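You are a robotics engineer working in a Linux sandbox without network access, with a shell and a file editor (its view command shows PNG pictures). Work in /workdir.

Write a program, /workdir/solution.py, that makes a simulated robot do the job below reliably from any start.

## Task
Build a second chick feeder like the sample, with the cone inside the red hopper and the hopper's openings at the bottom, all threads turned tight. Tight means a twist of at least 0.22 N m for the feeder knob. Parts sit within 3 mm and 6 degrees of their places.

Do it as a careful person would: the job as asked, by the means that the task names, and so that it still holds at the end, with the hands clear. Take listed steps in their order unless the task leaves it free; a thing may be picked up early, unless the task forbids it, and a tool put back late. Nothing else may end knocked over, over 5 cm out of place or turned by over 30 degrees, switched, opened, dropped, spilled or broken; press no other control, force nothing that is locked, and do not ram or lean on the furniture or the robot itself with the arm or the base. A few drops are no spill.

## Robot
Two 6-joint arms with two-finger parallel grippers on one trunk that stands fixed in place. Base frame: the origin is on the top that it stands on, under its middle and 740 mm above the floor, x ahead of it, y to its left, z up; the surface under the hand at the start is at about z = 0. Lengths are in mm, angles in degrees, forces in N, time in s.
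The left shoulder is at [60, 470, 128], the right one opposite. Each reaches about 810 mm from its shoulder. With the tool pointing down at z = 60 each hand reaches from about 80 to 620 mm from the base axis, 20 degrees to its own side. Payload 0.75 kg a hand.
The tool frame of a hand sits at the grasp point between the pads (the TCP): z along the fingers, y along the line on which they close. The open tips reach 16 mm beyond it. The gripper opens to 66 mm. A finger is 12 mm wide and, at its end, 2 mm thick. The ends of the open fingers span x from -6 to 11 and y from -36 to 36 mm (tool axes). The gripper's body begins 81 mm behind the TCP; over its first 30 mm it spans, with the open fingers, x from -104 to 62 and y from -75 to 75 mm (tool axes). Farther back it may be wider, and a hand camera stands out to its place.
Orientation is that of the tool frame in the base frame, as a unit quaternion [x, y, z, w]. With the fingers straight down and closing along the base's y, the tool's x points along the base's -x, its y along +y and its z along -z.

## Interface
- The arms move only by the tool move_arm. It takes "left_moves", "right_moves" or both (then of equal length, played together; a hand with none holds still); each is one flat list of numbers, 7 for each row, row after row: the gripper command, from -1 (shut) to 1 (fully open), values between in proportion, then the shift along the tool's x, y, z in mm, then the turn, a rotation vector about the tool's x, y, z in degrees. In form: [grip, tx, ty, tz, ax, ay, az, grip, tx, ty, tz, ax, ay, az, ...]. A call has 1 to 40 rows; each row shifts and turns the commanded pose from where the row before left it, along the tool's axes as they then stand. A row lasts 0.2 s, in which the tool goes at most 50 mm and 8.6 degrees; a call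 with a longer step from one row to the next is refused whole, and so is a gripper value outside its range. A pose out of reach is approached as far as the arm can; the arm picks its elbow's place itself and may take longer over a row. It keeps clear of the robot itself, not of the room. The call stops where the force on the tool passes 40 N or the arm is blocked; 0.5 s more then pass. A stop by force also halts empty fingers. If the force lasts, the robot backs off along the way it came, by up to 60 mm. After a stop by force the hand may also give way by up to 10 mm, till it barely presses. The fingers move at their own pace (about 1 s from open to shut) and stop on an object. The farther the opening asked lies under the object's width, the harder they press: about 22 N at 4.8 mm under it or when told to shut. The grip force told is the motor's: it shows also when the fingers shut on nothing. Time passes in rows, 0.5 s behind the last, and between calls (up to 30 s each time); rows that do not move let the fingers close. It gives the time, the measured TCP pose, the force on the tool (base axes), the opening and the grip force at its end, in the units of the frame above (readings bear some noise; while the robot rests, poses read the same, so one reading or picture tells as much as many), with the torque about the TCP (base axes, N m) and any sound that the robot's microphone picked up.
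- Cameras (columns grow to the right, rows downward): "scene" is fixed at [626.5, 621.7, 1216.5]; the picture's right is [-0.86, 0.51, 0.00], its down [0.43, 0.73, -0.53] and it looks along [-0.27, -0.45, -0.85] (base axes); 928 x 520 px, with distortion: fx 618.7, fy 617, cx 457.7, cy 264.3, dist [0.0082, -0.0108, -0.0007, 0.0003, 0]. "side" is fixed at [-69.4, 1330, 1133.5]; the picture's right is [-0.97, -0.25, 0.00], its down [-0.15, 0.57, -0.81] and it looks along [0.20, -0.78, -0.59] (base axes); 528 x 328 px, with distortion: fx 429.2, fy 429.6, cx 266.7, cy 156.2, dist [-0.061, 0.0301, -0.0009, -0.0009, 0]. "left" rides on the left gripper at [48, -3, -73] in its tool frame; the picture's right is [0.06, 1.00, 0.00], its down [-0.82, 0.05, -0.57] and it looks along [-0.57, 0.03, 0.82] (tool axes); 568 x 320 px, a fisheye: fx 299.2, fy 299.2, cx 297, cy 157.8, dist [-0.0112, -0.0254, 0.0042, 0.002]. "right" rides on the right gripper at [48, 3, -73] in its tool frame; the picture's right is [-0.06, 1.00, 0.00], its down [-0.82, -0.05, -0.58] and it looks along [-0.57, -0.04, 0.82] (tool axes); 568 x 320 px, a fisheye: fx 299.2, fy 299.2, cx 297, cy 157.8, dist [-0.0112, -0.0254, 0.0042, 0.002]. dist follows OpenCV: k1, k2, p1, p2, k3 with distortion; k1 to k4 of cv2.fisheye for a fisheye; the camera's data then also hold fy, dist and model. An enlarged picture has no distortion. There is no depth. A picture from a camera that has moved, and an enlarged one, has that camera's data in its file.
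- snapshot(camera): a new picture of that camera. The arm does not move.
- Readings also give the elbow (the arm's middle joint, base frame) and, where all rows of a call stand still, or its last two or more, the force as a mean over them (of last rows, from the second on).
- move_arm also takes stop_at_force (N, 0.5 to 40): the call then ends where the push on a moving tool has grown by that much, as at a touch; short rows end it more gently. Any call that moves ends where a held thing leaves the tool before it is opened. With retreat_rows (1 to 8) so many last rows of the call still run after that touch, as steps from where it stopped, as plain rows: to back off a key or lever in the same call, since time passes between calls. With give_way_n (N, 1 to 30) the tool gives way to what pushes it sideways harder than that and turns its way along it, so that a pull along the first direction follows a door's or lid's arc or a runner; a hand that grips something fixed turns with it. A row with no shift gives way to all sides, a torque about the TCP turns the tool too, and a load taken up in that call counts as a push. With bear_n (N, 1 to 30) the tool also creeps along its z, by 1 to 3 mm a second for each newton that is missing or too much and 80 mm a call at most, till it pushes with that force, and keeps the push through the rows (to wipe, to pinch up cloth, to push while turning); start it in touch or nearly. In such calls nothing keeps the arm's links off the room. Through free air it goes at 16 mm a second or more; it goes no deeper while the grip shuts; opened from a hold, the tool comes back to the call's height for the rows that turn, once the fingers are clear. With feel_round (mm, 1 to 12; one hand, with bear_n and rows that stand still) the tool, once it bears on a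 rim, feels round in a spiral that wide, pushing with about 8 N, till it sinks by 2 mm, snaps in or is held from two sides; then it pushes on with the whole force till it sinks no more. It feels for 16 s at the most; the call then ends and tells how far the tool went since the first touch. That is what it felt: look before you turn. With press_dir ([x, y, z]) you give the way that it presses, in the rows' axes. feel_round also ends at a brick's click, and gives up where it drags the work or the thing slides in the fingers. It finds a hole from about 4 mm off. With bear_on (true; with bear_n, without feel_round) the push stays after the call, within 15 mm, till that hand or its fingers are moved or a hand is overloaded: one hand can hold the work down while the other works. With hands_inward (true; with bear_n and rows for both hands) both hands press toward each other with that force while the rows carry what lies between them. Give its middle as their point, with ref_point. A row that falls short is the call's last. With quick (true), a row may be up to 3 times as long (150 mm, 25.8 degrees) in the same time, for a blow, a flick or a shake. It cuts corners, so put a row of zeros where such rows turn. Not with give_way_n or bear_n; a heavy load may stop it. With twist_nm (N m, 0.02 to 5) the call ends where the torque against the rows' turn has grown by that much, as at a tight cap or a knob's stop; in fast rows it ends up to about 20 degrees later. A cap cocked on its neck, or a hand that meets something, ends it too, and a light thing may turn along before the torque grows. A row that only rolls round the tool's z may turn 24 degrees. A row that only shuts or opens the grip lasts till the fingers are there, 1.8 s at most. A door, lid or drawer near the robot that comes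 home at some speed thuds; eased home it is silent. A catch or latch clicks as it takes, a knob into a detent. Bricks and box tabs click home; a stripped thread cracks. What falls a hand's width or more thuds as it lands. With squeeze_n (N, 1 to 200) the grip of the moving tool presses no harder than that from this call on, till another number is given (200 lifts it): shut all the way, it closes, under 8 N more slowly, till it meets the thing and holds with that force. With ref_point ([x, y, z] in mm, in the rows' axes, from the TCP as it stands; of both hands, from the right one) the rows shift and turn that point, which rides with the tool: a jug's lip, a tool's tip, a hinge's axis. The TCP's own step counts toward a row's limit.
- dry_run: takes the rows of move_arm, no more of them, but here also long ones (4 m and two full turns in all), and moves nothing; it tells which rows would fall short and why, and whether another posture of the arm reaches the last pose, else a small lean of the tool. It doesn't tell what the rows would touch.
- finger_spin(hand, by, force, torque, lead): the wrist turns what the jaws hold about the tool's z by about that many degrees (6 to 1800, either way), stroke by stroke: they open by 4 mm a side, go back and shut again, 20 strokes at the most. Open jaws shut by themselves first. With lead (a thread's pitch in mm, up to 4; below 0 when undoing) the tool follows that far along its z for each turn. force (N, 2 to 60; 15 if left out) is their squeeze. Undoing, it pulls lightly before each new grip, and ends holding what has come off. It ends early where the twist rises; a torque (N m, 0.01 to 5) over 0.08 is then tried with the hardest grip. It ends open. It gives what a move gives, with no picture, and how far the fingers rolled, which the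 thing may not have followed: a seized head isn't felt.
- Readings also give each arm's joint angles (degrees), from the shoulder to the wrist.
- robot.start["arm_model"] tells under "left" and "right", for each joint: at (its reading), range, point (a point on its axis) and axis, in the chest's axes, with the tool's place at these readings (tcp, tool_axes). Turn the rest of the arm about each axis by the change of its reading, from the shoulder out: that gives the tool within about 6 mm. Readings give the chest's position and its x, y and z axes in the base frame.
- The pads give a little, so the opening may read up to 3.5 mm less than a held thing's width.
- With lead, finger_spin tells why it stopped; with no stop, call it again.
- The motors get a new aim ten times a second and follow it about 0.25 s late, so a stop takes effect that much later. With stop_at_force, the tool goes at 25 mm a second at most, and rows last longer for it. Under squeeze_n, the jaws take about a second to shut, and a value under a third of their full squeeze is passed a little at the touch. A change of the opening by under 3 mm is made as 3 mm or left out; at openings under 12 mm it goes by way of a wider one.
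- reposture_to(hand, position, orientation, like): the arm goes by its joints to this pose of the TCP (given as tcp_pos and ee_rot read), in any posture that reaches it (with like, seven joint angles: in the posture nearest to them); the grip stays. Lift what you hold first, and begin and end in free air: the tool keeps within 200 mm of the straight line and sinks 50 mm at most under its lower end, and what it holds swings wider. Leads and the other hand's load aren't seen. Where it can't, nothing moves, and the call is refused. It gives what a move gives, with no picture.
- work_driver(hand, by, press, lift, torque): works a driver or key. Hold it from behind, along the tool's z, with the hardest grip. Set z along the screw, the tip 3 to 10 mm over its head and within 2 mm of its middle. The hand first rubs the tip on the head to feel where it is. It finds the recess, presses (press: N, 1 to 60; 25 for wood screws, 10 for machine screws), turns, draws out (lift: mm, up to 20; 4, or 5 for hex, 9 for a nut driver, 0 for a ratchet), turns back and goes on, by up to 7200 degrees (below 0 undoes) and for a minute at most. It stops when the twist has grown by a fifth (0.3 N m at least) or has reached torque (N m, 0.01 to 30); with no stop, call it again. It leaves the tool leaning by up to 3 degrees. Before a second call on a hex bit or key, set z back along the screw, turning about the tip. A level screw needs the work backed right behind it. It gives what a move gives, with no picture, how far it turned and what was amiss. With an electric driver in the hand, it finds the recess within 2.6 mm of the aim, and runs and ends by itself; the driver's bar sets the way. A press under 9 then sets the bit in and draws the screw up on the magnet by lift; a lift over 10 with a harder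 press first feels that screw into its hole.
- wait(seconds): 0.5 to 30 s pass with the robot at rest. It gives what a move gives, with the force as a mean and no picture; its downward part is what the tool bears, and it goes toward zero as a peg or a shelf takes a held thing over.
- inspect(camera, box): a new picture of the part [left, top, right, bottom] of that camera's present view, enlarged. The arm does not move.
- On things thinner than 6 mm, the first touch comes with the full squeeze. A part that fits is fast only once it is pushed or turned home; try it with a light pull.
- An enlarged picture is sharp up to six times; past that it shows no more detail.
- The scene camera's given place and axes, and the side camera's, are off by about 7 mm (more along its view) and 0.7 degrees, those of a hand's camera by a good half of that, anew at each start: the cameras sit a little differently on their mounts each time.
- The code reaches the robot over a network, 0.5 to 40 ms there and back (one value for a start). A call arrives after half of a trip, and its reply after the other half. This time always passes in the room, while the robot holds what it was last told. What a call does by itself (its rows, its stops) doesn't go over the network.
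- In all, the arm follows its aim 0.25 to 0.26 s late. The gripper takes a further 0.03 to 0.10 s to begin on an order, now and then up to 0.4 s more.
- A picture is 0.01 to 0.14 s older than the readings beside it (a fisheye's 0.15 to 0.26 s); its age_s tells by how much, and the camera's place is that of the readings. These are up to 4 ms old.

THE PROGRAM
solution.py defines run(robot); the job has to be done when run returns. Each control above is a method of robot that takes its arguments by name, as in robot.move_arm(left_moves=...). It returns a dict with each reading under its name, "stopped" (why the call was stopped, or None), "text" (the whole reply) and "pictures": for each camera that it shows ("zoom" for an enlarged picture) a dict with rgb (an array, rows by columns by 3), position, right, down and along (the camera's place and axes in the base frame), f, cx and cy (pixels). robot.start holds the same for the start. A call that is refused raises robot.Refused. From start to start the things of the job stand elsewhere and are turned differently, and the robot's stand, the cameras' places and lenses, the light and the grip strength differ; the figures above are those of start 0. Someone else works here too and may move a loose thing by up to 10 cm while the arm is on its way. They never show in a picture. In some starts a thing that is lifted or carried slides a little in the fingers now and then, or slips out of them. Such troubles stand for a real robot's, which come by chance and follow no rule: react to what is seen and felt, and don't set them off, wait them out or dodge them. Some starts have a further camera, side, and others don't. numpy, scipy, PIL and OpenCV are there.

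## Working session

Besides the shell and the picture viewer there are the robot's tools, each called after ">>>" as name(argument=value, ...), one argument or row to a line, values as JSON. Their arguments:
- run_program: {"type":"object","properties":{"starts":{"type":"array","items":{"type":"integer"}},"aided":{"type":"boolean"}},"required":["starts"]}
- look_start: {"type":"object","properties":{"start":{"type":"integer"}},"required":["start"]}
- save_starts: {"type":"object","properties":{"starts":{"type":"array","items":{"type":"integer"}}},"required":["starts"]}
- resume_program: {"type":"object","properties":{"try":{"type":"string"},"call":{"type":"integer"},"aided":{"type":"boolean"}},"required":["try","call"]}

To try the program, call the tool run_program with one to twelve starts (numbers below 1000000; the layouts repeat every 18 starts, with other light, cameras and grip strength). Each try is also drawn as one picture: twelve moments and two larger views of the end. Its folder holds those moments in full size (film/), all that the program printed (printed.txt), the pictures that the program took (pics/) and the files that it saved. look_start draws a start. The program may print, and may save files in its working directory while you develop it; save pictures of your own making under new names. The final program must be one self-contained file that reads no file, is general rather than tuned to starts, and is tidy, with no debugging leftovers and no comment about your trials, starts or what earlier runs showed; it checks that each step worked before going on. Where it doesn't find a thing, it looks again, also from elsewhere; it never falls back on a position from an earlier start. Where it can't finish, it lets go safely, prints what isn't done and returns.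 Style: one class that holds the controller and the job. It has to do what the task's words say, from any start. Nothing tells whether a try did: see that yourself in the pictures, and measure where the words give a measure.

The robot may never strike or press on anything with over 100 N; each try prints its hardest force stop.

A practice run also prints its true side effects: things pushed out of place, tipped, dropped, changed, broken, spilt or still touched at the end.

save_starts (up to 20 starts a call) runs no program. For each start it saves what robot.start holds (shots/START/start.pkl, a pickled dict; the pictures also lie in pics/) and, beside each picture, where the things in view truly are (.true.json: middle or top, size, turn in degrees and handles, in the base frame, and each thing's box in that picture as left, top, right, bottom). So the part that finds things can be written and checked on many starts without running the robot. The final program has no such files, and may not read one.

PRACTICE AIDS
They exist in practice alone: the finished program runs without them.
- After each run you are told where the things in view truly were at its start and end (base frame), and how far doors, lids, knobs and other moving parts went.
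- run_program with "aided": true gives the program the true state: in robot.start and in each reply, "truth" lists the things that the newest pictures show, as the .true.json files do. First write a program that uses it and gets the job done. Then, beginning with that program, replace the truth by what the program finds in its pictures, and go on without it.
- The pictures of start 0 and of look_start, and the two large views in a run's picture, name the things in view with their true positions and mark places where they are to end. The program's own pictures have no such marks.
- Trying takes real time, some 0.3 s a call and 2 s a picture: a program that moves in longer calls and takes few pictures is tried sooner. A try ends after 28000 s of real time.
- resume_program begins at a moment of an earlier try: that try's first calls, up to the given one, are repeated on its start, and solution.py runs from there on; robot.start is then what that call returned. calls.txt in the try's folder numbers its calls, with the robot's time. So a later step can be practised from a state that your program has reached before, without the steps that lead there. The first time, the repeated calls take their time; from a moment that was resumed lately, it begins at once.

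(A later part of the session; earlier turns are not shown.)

View /workdir/v/scenes0.png

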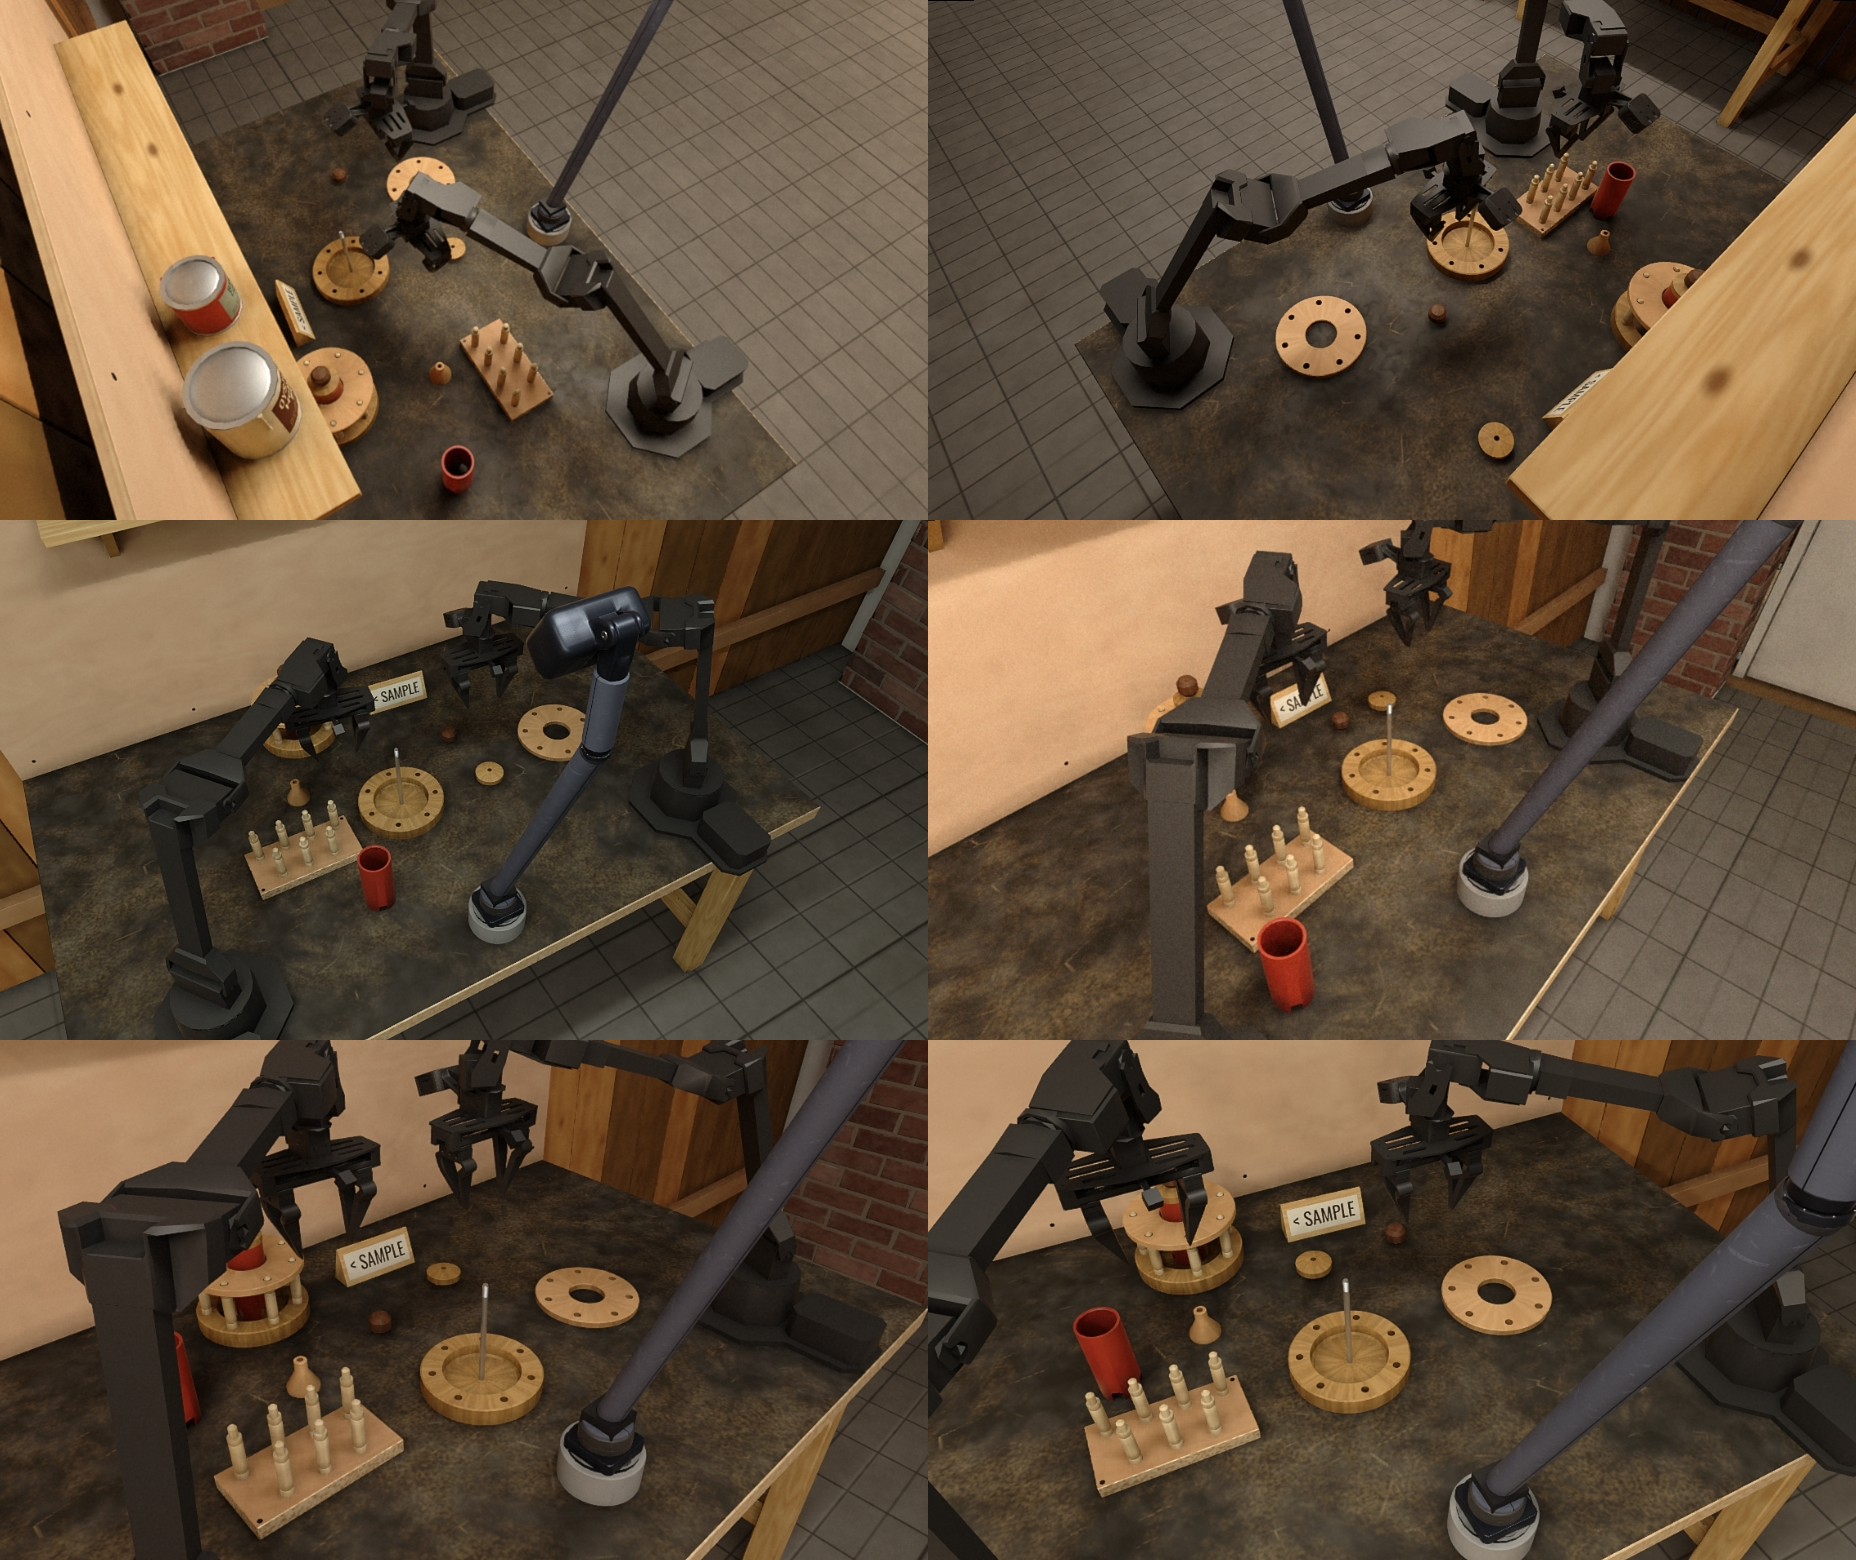

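View /workdir/v/scenes1.png

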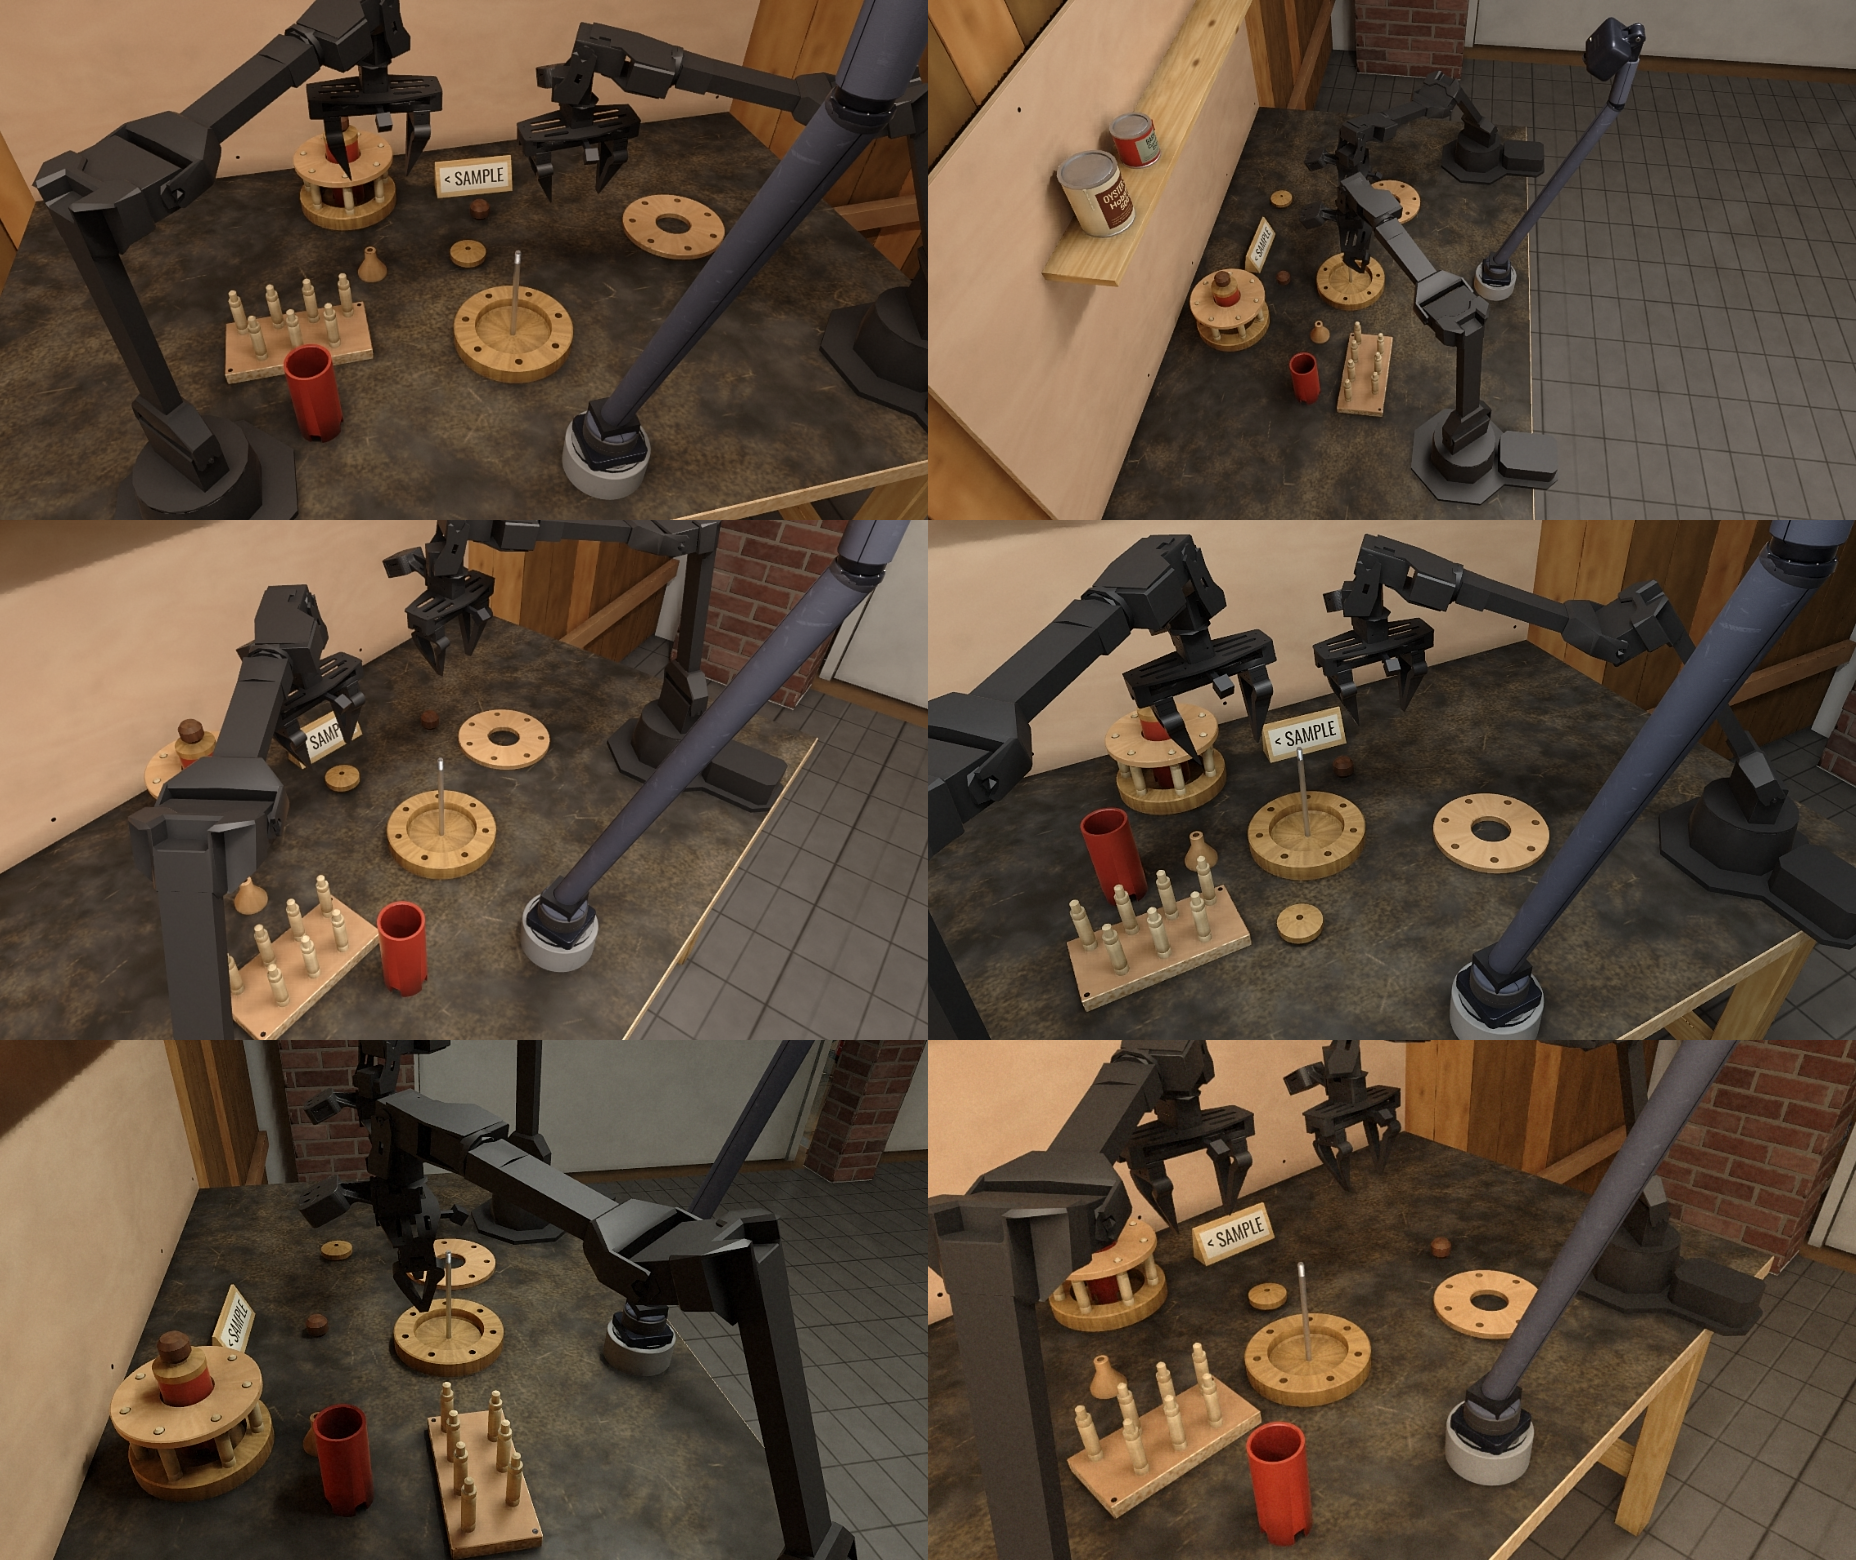

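View /workdir/v/scenes2.png

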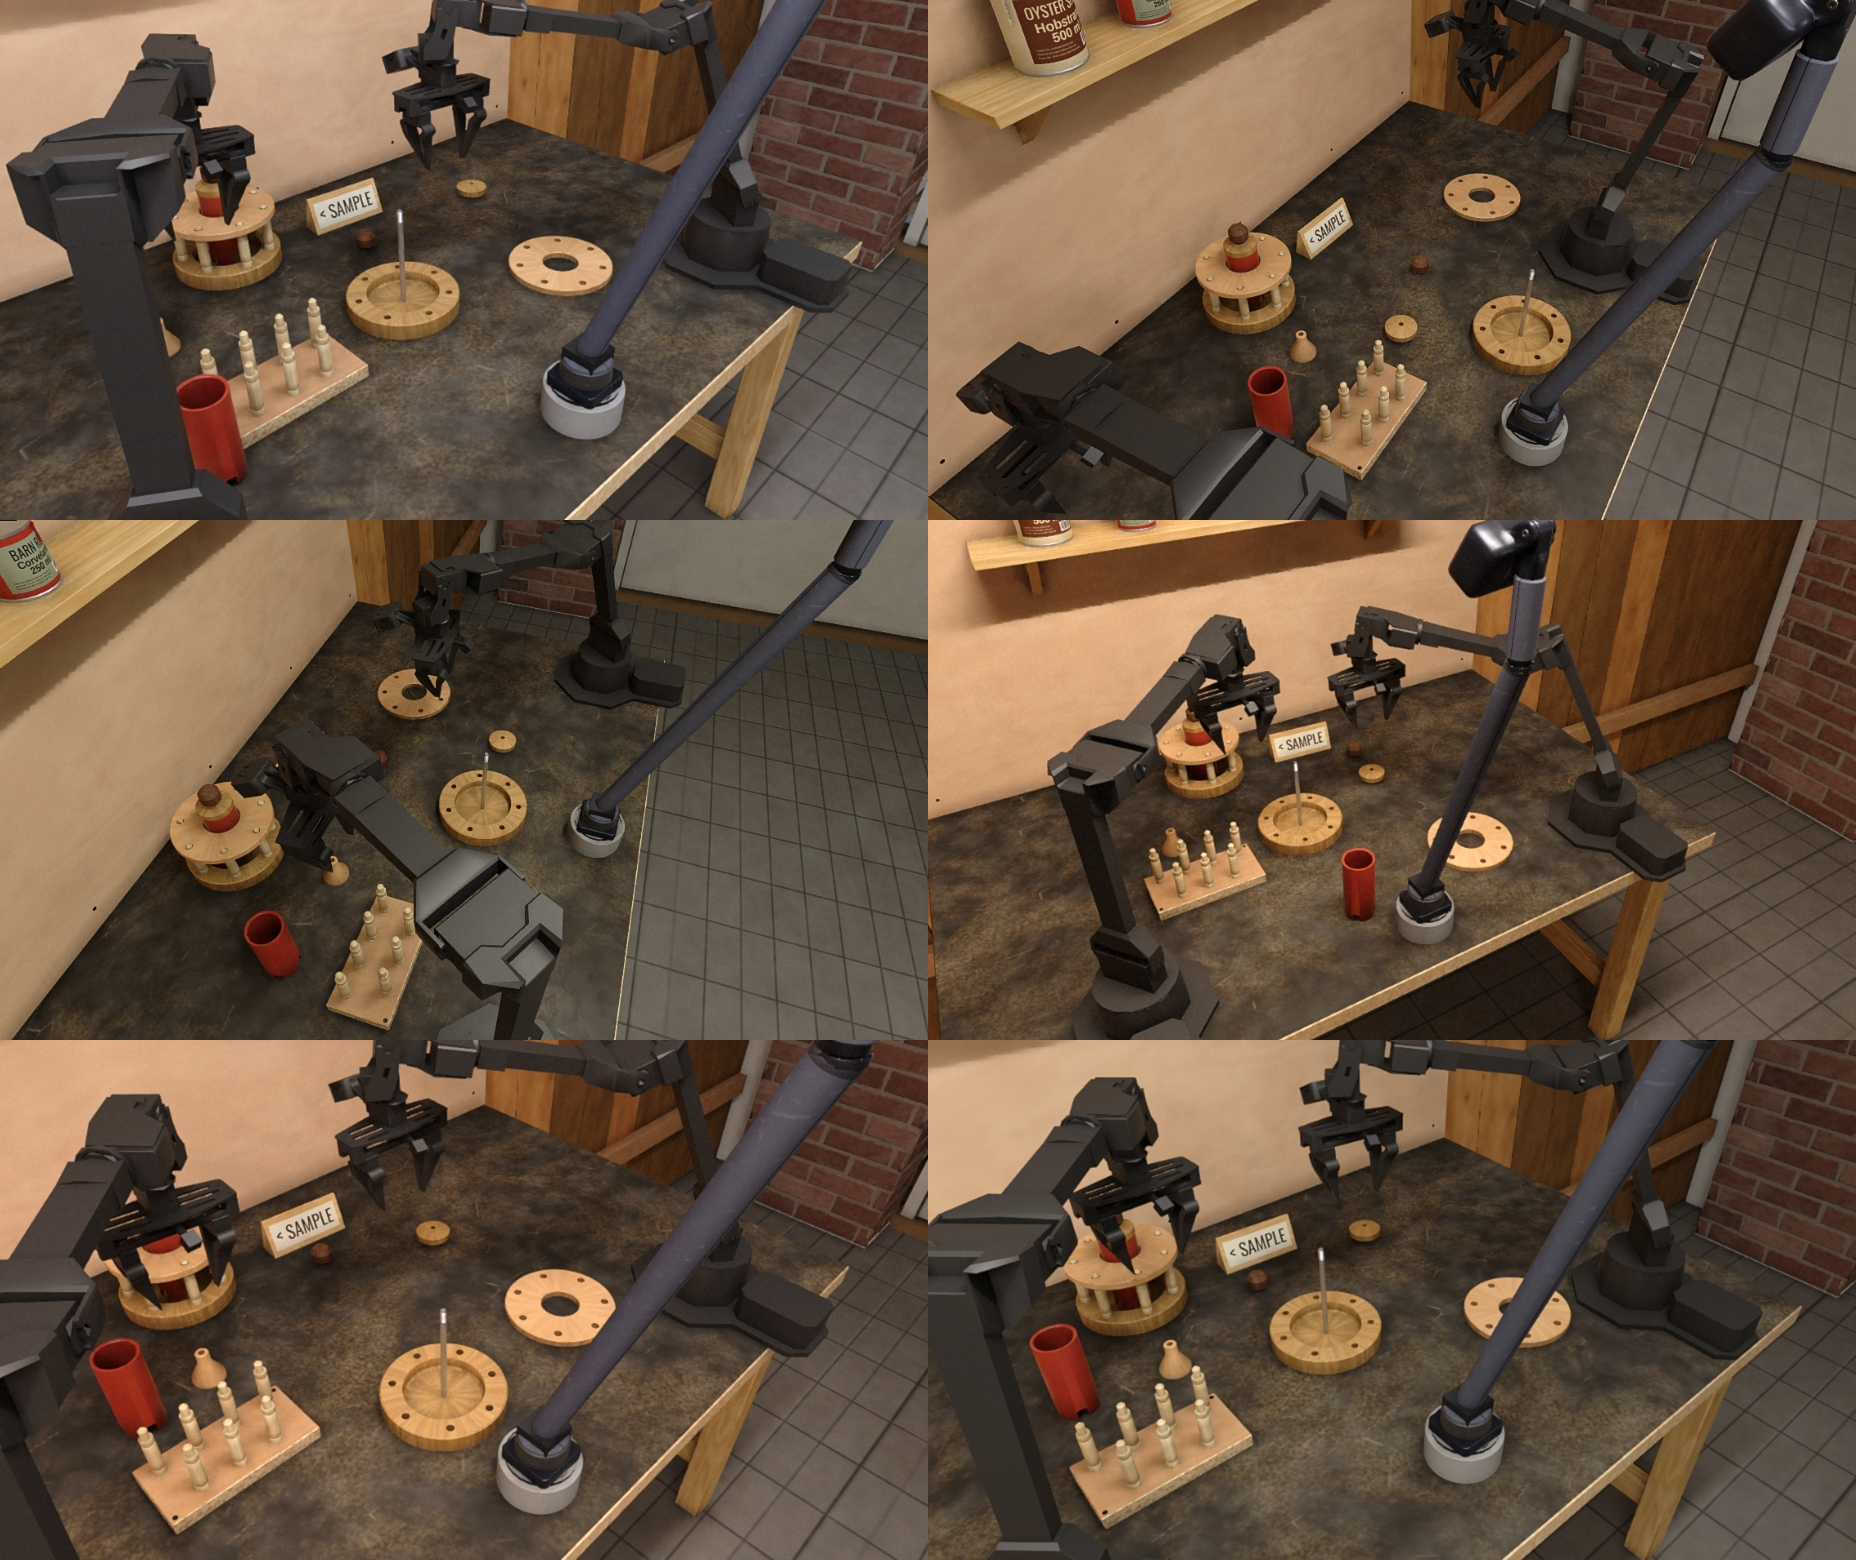

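```bash
cd /workdir; cat > solution.py <<'E'
import numpy as np, pickle
from PIL import Image
def run(robot):
    s=robot.start
    print(s.keys())
    print(s.get('truth'))
    tr=s['truth']
    out={}
    import json
    things = tr['things'] if isinstance(tr,dict) and 'things' in tr else tr
    P=s['pictures']['scene']
    def proj(p):
        d=np.array(p)-P['position']
        z=d@P['along']
        return P['cx']+P['f']*(d@P['right'])/z, P['cy']+P['f']*(d@P['down'])/z, z
    n=0
    for t in things:
        u,v,z=proj(t['centre'])
        r=max(t['size'])*0.7*P['f']/z
        if t['name']=='guard bar':
            n+=1
            if n>2: continue
        try:
            o=robot.inspect(camera='scene',box=[int(u-r),int(v-r),int(u+r),int(v+r)])
        except Exception as e:
            print(t['name'],e); continue
        z=o['pictures']['zoom']
        print(t['name'],o['text'],{k:(v.shape if k=='rgb' else v) for k,v in z.items()})
        out[t['name']+str(n)]=z
    pickle.dump(out,open('zooms.pkl','wb'))
E
```

```text
(no output)
```

>>> run_program(
  starts=[10],
  aided=true,
)

```text
start 10: the program ran to its end; ended at 0 s after 10 calls; force stops 0; side effects: none; picture: runs/003_start10/film.png
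truly, at the start (base frame, mm): feeder dish middle [279.0, -79.0, 83.0], turned 8.0 degrees; guard bar middle [313.0, 275.0, 51.0], turned -90.0 degrees; guard bar middle [313.0, 225.0, 51.0], turned -90.0 degrees; guard bar middle [313.0, 175.0, 51.0], turned -90.0 degrees; guard bar middle [313.0, 125.0, 51.0], turned -90.0 degrees; guard bar middle [257.0, 250.0, 51.0], turned -90.0 degrees; guard bar middle [257.0, 200.0, 51.0], turned -90.0 degrees; guard bar middle [257.0, 150.0, 51.0], turned -90.0 degrees; spreader cone middle [475.0, 105.0, 24.0], turned 21.0 degrees; guard ring middle [240.0, -311.0, 6.0], turned -141.0 degrees; hopper tube middle [441.0, 199.0, 63.0], turned 117.0 degrees; hopper lid middle [447.0, -383.0, 12.0], turned 161.0 degrees; feeder knob middle [481.0, -138.0, 16.0], turned -81.0 degrees; sample feeder middle [620.0, 90.0, 91.0], turned -80.0 degrees; sample sign middle [610.0, -140.0, 30.0], turned -94.0 degrees
truly, at the end (base frame, mm): feeder dish middle [279.0, -79.0, 83.0], turned 8.0 degrees; guard bar middle [313.0, 275.0, 51.0], turned -90.0 degrees; guard bar middle [313.0, 225.0, 51.0], turned -90.0 degrees; guard bar middle [313.0, 175.0, 51.0], turned -90.0 degrees; guard bar middle [313.0, 125.0, 51.0], turned -90.0 degrees; guard bar middle [257.0, 250.0, 51.0], turned -90.0 degrees; guard bar middle [257.0, 200.0, 51.0], turned -90.0 degrees; guard bar middle [257.0, 150.0, 51.0], turned -90.0 degrees; spreader cone middle [475.0, 105.0, 24.0], turned 21.0 degrees; guard ring middle [240.0, -311.0, 6.0], turned -141.0 degrees; hopper tube middle [441.0, 199.0, 63.0], turned 117.0 degrees; hopper lid middle [447.0, -383.0, 12.0], turned 161.0 degrees; feeder knob middle [481.0, -138.0, 16.0], turned -81.0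 degrees; sample feeder middle [620.0, 90.0, 91.0], turned -80.0 degrees; sample sign middle [610.0, -140.0, 30.0], turned -94.0 degrees
d bar 4.38 times; it has an f, cx and cy of its own {'position': array([399.3, 695.7, 609. ]), 'right': array([-0.985 ,  0.1724,  0.    ]), 'down': array([ 0.0972,  0.555 , -0.8261]), 'along': array([-0.1424, -0.8138, -0.5635]), 'f': 2796.7, 'cx': 449.6, 'cy': -495.5, 'age_s': 0.023, 'rgb': (518, 928, 3)}
spreader cone 9.58 times; it has an f, cx and cy of its own {'position': array([399.3, 695.7, 609. ]), 'right': array([-0.985 ,  0.1724,  0.    ]), 'down': array([ 0.0972,  0.555 , -0.8261]), 'along': array([-0.1424, -0.8138, -0.5635]), 'f': 6113.1, 'cx': 1816.3, 'cy': -986.8, 'age_s': 0.043, 'rgb': (518, 928, 3)}
guard ring 4.01 times; it has an f, cx and cy of its own {'position': array([399.3, 695.7, 609. ]), 'right': array([-0.985 ,  0.1724,  0.    ]), 'down': array([ 0.0972,  0.555 , -0.8261]), 'along': array([-0.1424, -0.8138, -0.5635]), 'f': 2558.1, 'cx': 502.9, 'cy': 426.9, 'age_s': 0.049, 'rgb': (518, 928, 3)}
hopper tube 3.27 times; it has an f, cx and cy of its own {'position': array([399.3, 695.7, 609. ]), 'right': array([-0.985 ,  0.1724,  0.    ]), 'down': array([ 0.0972,  0.555 , -0.8261]), 'along': array([-0.1424, -0.8138, -0.5635]), 'f': 2089.3, 'cx': 839.4, 'cy': -271.8, 'age_s': 0.036, 'rgb': (518, 928, 3)}
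hopper lid 12.04 times; it has an f, cx and cy of its own {'position': array([399.3, 695.7, 609. ]), 'right': array([-0.985 ,  0.1724,  0.    ]), 'down': array([ 0.0972,  0.555 , -0.8261]), 'along': array([-0.1424, -0.8138, -0.5635]), 'f': 7679.1, 'cx': 1946.3, 'cy': 907.8, 'age_s': 0.043, 'rgb': (518, 928, 3)}
feeder knob 15.66 times; it has an f, cx and cy of its own {'position': array([399.3, 695.7, 609. ]), 'right': array([-0.985 ,  0.1724,  0.    ]), 'down': array([ 0.0972,  0.555 , -0.8261]), 'along': array([-0.1424, -0.8138, -0.5635]), 'f': 9992.3, 'cx': 2713.5, 'cy': -81.4, 'age_s': 0.05, 'rgb': (518, 928, 3)}
sample feeder 2.39 times; it has an f, cx and cy of its own {'position': array([399.3, 695.7, 609. ]), 'right': array([-0.985 ,  0.1724,  0.    ]), 'down': array([ 0.0972,  0.555 , -0.8261]), 'along': array([-0.1424, -0.8138, -0.5635]), 'f': 1527.1, 'cx': 1116.4, 'cy': 29.3, 'age_s': 0.036, 'rgb': (518, 928, 3)}
sample sign 4.04 times; it has an f, cx and cy of its own {'position': array([399.3, 695.7, 609. ]), 'right': array([-0.985 ,  0.1724,  0.    ]), 'down': array([ 0.0972,  0.555 , -0.8261]), 'along': array([-0.1424, -0.8138, -0.5635]), 'f': 2577.6, 'cx': 1395.3, 'cy': 166.9, 'age_s': 0.043, 'rgb': (518, 928, 3)}
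```

```bash
cd /workdir; ls -R runs/003_start10; head -c 1500 runs/003_start10/printed.txt; cat runs/003_start10/calls.txt; python3 -c "
import pickle,numpy as np
from PIL import Image
d=pickle.load(open('runs/003_start10/zooms.pkl','rb'))
print(d.keys())
im=Image.new('RGB',(640*3,518*3))
for i,k in enumerate([k for k in d if 'sign' not in k][:9]):
    im.paste(Image.fromarray(d[k]['rgb'][:,144:784]),((i%3)*640,(i//3)*518))
im.save('v/z.png')
"
```

```text
runs/003_start10:
calls.txt
film
film.png
pics
printed.txt
solution.py
zooms.pkl

runs/003_start10/film:
00_0s.png
01_0s.png
02_0s.png
03_0s.png
04_0s.png
05_0s.png
06_0s.png
07_0s.png
08_0s.png
09_0s.png
10_0s.png
11_0s.png

runs/003_start10/pics:
000_left.json
000_left.png
000_right.json
000_right.png
000_scene.json
000_scene.png
000_side.json
000_side.png
001_zoom.json
001_zoom.png
002_zoom.json
002_zoom.png
003_zoom.json
003_zoom.png
004_zoom.json
004_zoom.png
005_zoom.json
005_zoom.png
006_zoom.json
006_zoom.png
007_zoom.json
007_zoom.png
008_zoom.json
008_zoom.png
009_zoom.json
009_zoom.png
dict_keys(['stopped', 'text', 'clock', 'left_tcp_pos', 'left_ee_rot', 'left_ft_force', 'left_moment', 'left_grip_width', 'left_finger_force', 'left_joint angles', 'left_elbow', 'right_tcp_pos', 'right_ee_rot', 'right_ft_force', 'right_moment', 'right_grip_width', 'right_finger_force', 'right_joint angles', 'right_elbow', 'chest position', 'chest axes', 'truth', 'pictures', 'arm_model'])
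[{'name': 'feeder dish', 'centre': [279.0, -79.0, 83.0], 'size': [170.0, 170.0, 165.0], 'yaw': 8.0, 'tilt': 0, 'foot_top_z': [0.0, 165.0]}, {'name': 'guard bar', 'centre': [313.0, 275.0, 51.0], 'size': [16.0, 16.0, 94.0], 'yaw': -90.0, 'tilt': 0, 'foot_top_z': [4.0, 98.0]}, {'name': 'guard bar', 'centre': [313.0, 225.0, 51.0], 'size': [16.0, 16.0, 94.0], 'yaw': -90.0, 'tilt': 0, 'foot_top_z': [4.0, 98.0]}, {'name': 'guard bar', 'centre': [313.0, 175.0, 51.0], 'size': [16.0, 16.0, 94.0], 'yaw': -90.0, 'tilt': 0, 'foot_top_z': [4.0, 98.0]}, {'name': 'guard bar', 'centre': [313.0, 125.0, 51.0], 'size': [16.0, 16.0, 94.0], 'yaw': -90.0, 'tilt': 0, 'foot_top_z': [4.0, 98.0]}, {'name': 'guard bar', 'centre': [257.0, 250.0, 51.0], 'size': [16.0, 16.0, 94.0], 'yaw': -90.0, 'tilt': 0, 'foot_top_z': [4.0, 98.0]}, {'name': 'guard bar', 'centre': [257.0, 200.0, 51.0], 'size': [16.0, 16.0, 94.0], 'yaw': -90.0, 'tilt': 0, 'foot_top_z': [4.0, 98.0]}, {'name': 'guard bar', 'centre': [257.0, 150.0, 51.0], 'size': [16.0, 16.0, 94.0], 'yaw': -90.0, 'tilt': 0, 'foot_top_z': [4.0, 98.0]}, {'name': 'spreader cone',1 0.0 s inspect
2 0.1 s inspect
3 0.1 s inspect
4 0.2 s inspect
5 0.2 s inspect
6 0.2 s inspect
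7 0.3 s inspect
8 0.3 s inspect
9 0.3 s inspect
dict_keys(['feeder dish0', 'guard bar2', 'spreader cone7', 'guard ring7', 'hopper tube7', 'hopper lid7', 'feeder knob7', 'sample feeder7', 'sample sign7'])
```

View /workdir/v/z.png

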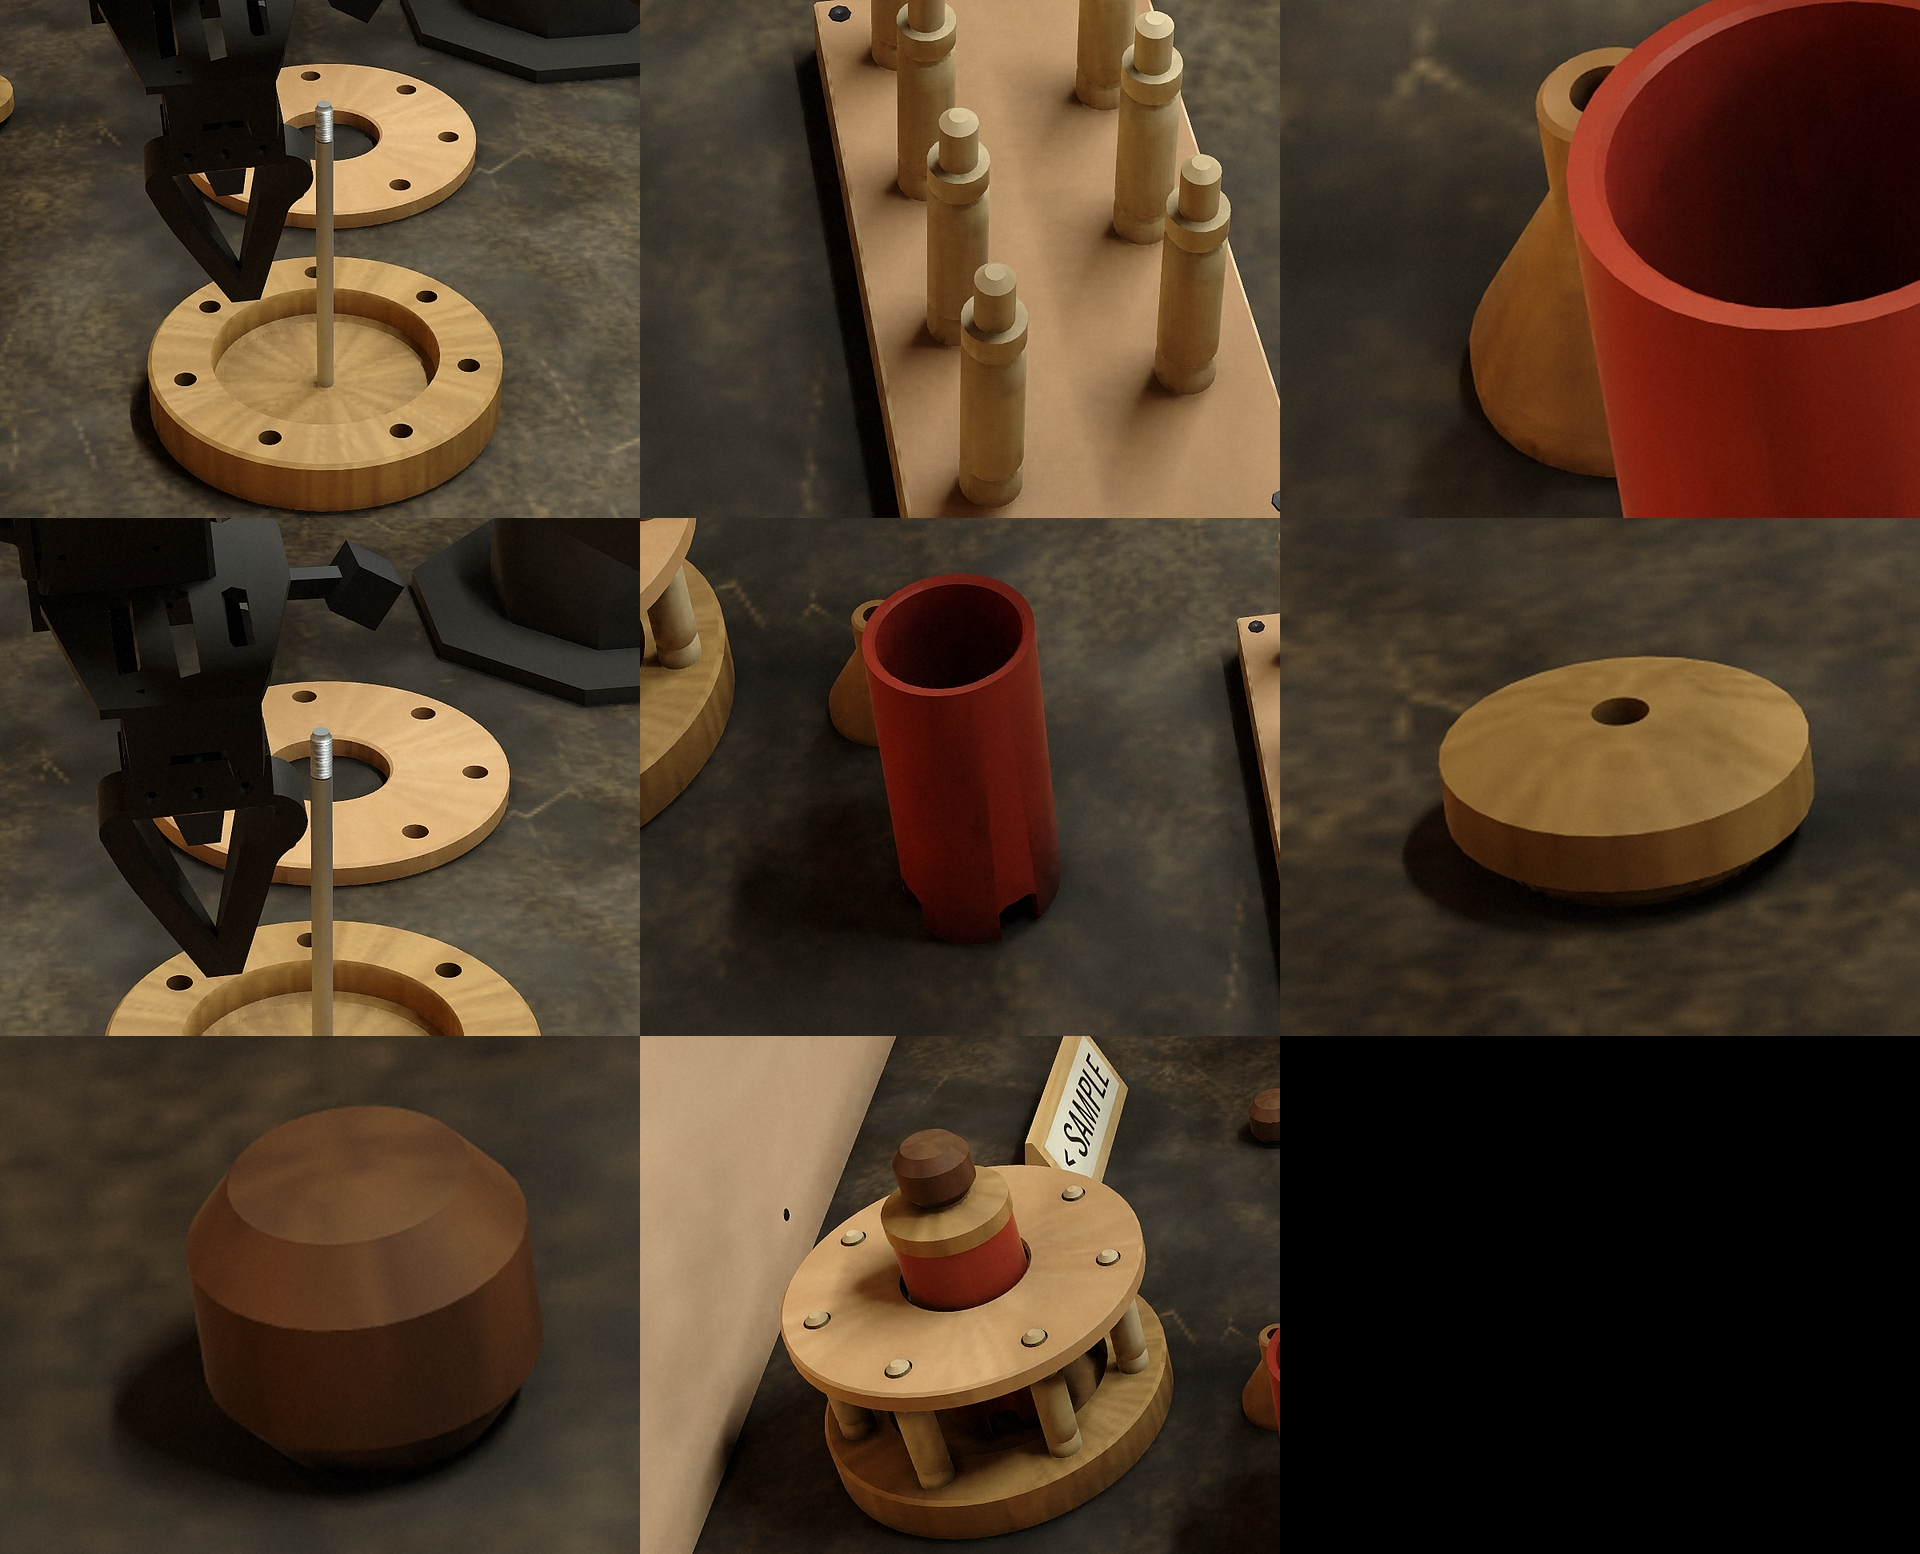

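View /workdir/runs/003_start10/film.png

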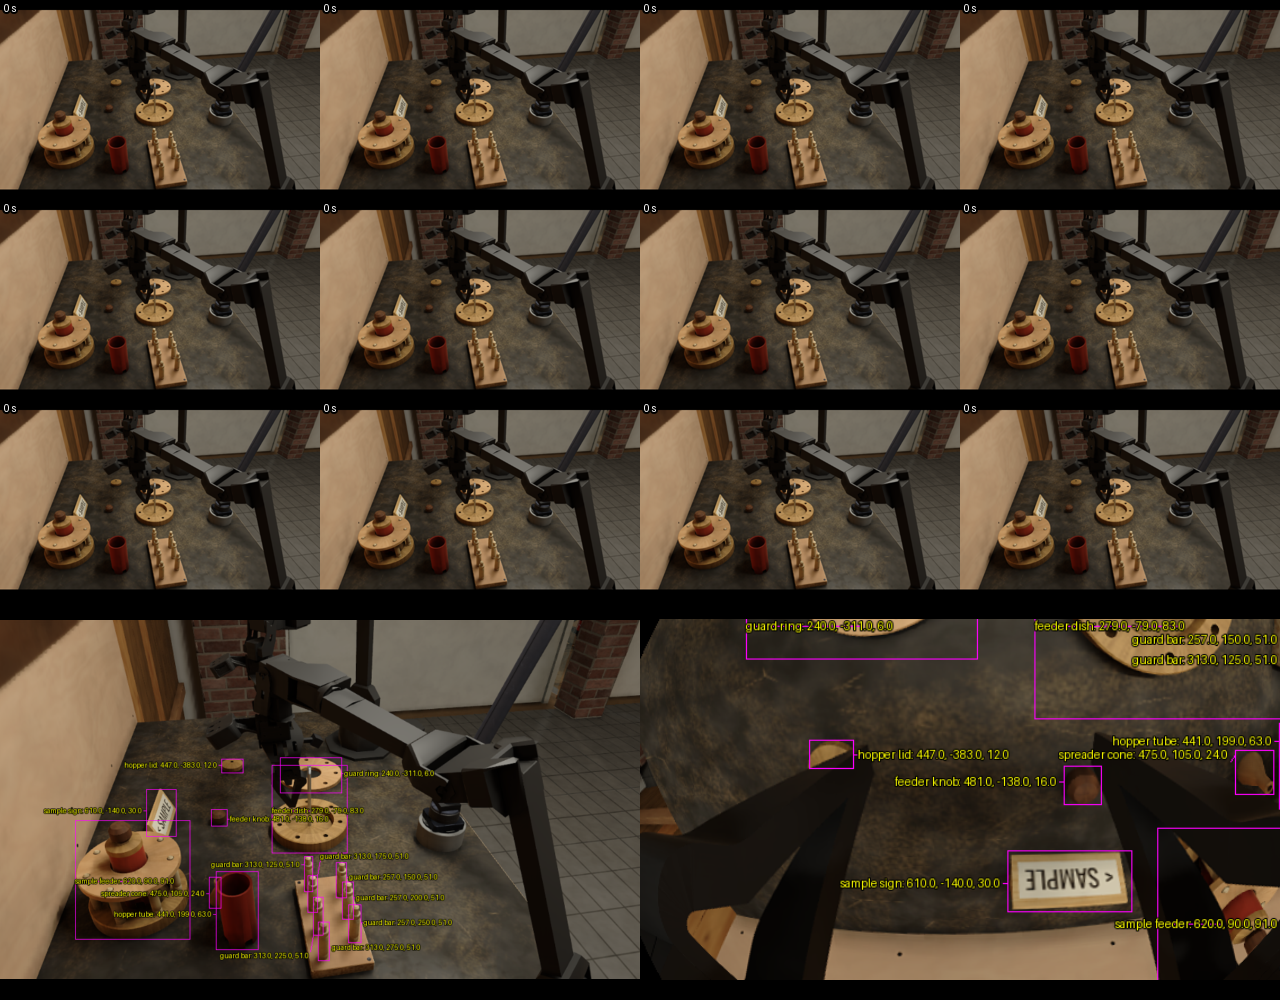

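```bash
cd /workdir; cat > solution.py <<'E'
import numpy as np, pickle, time
from scipy.spatial.transform import Rotation as Rot
def run(robot):
    s=robot.start
    last=[s]
    def show(tag,o,t0):
        p=np.array(o['left_tcp_pos']); dp=p-np.array(last[0]['left_tcp_pos'])
        R=Rot.from_quat(o['left_ee_rot']); dr=(R*Rot.from_quat(last[0]['left_ee_rot']).inv()).as_rotvec(degrees=True)
        print(f"{tag:28s} t={o['clock']:.1f} p={p} dp={dp.round(1)} dr={dr.round(1)} F={o['left_ft_force']} q={o['left_joint angles']} {o['stopped']} {list(o['pictures'])} {time.time()-t0:.1f}")
        last[0]=o
    def mv(rows,**k):
        t0=time.time()
        o=robot.move_arm(left_moves=[x for r in rows for x in r],**k)
        show(str(rows[0][1:])+'x%d'%len(rows),o,t0); return o
    o=mv([[1,0,0,0,0,0,0]]); print(o['text'])
    mv([[1,0,0,0,0,0,0]])
    mv([[1,0,20,0,0,0,0]]*3)
    mv([[1,0,0,0,0,0,0]]*3)
    mv([[1,0,0,0,0,0,0]]*3)
    t0=time.time(); show('wait',robot.wait(seconds=2),t0)
    for ax in range(3):
        for sg in (1,-1):
            for i in range(6):
                r=[1,0,0,0,0,0,0]; r[1+ax]=sg*1
                mv([r])
    for ax in range(3):
        for sg in (1,-1):
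            for i in range(3):
                r=[1,0,0,0,0,0,0]; r[4+ax]=sg*1
                mv([r])
    t0=time.time(); o=robot.snapshot(camera='left'); show('snap',o,t0); print(o['text'])
    t0=time.time(); o=robot.inspect(camera='left',box=[200,100,400,220]); print(time.time()-t0,o['text'],o.keys(),{k:(v.shape if k=='rgb' else v) for k,v in o['pictures']['zoom'].items()})
    t0=time.time(); o=robot.inspect(camera='left',box=[0,0,568,320]); print(time.time()-t0,o['text'],{k:(v.shape if k=='rgb' else v) for k,v in o['pictures']['zoom'].items()})
    t0=time.time(); o=robot.inspect(camera='left',box=[400,0,500,100]); print(time.time()-t0,o['text'],{k:(v.shape if k=='rgb' else v) for k,v in o['pictures']['zoom'].items()})
    o=robot.dry_run(left_moves=[1,0,-400,0,0,0,0]); print(o)
E
```

```text
(no output)
```

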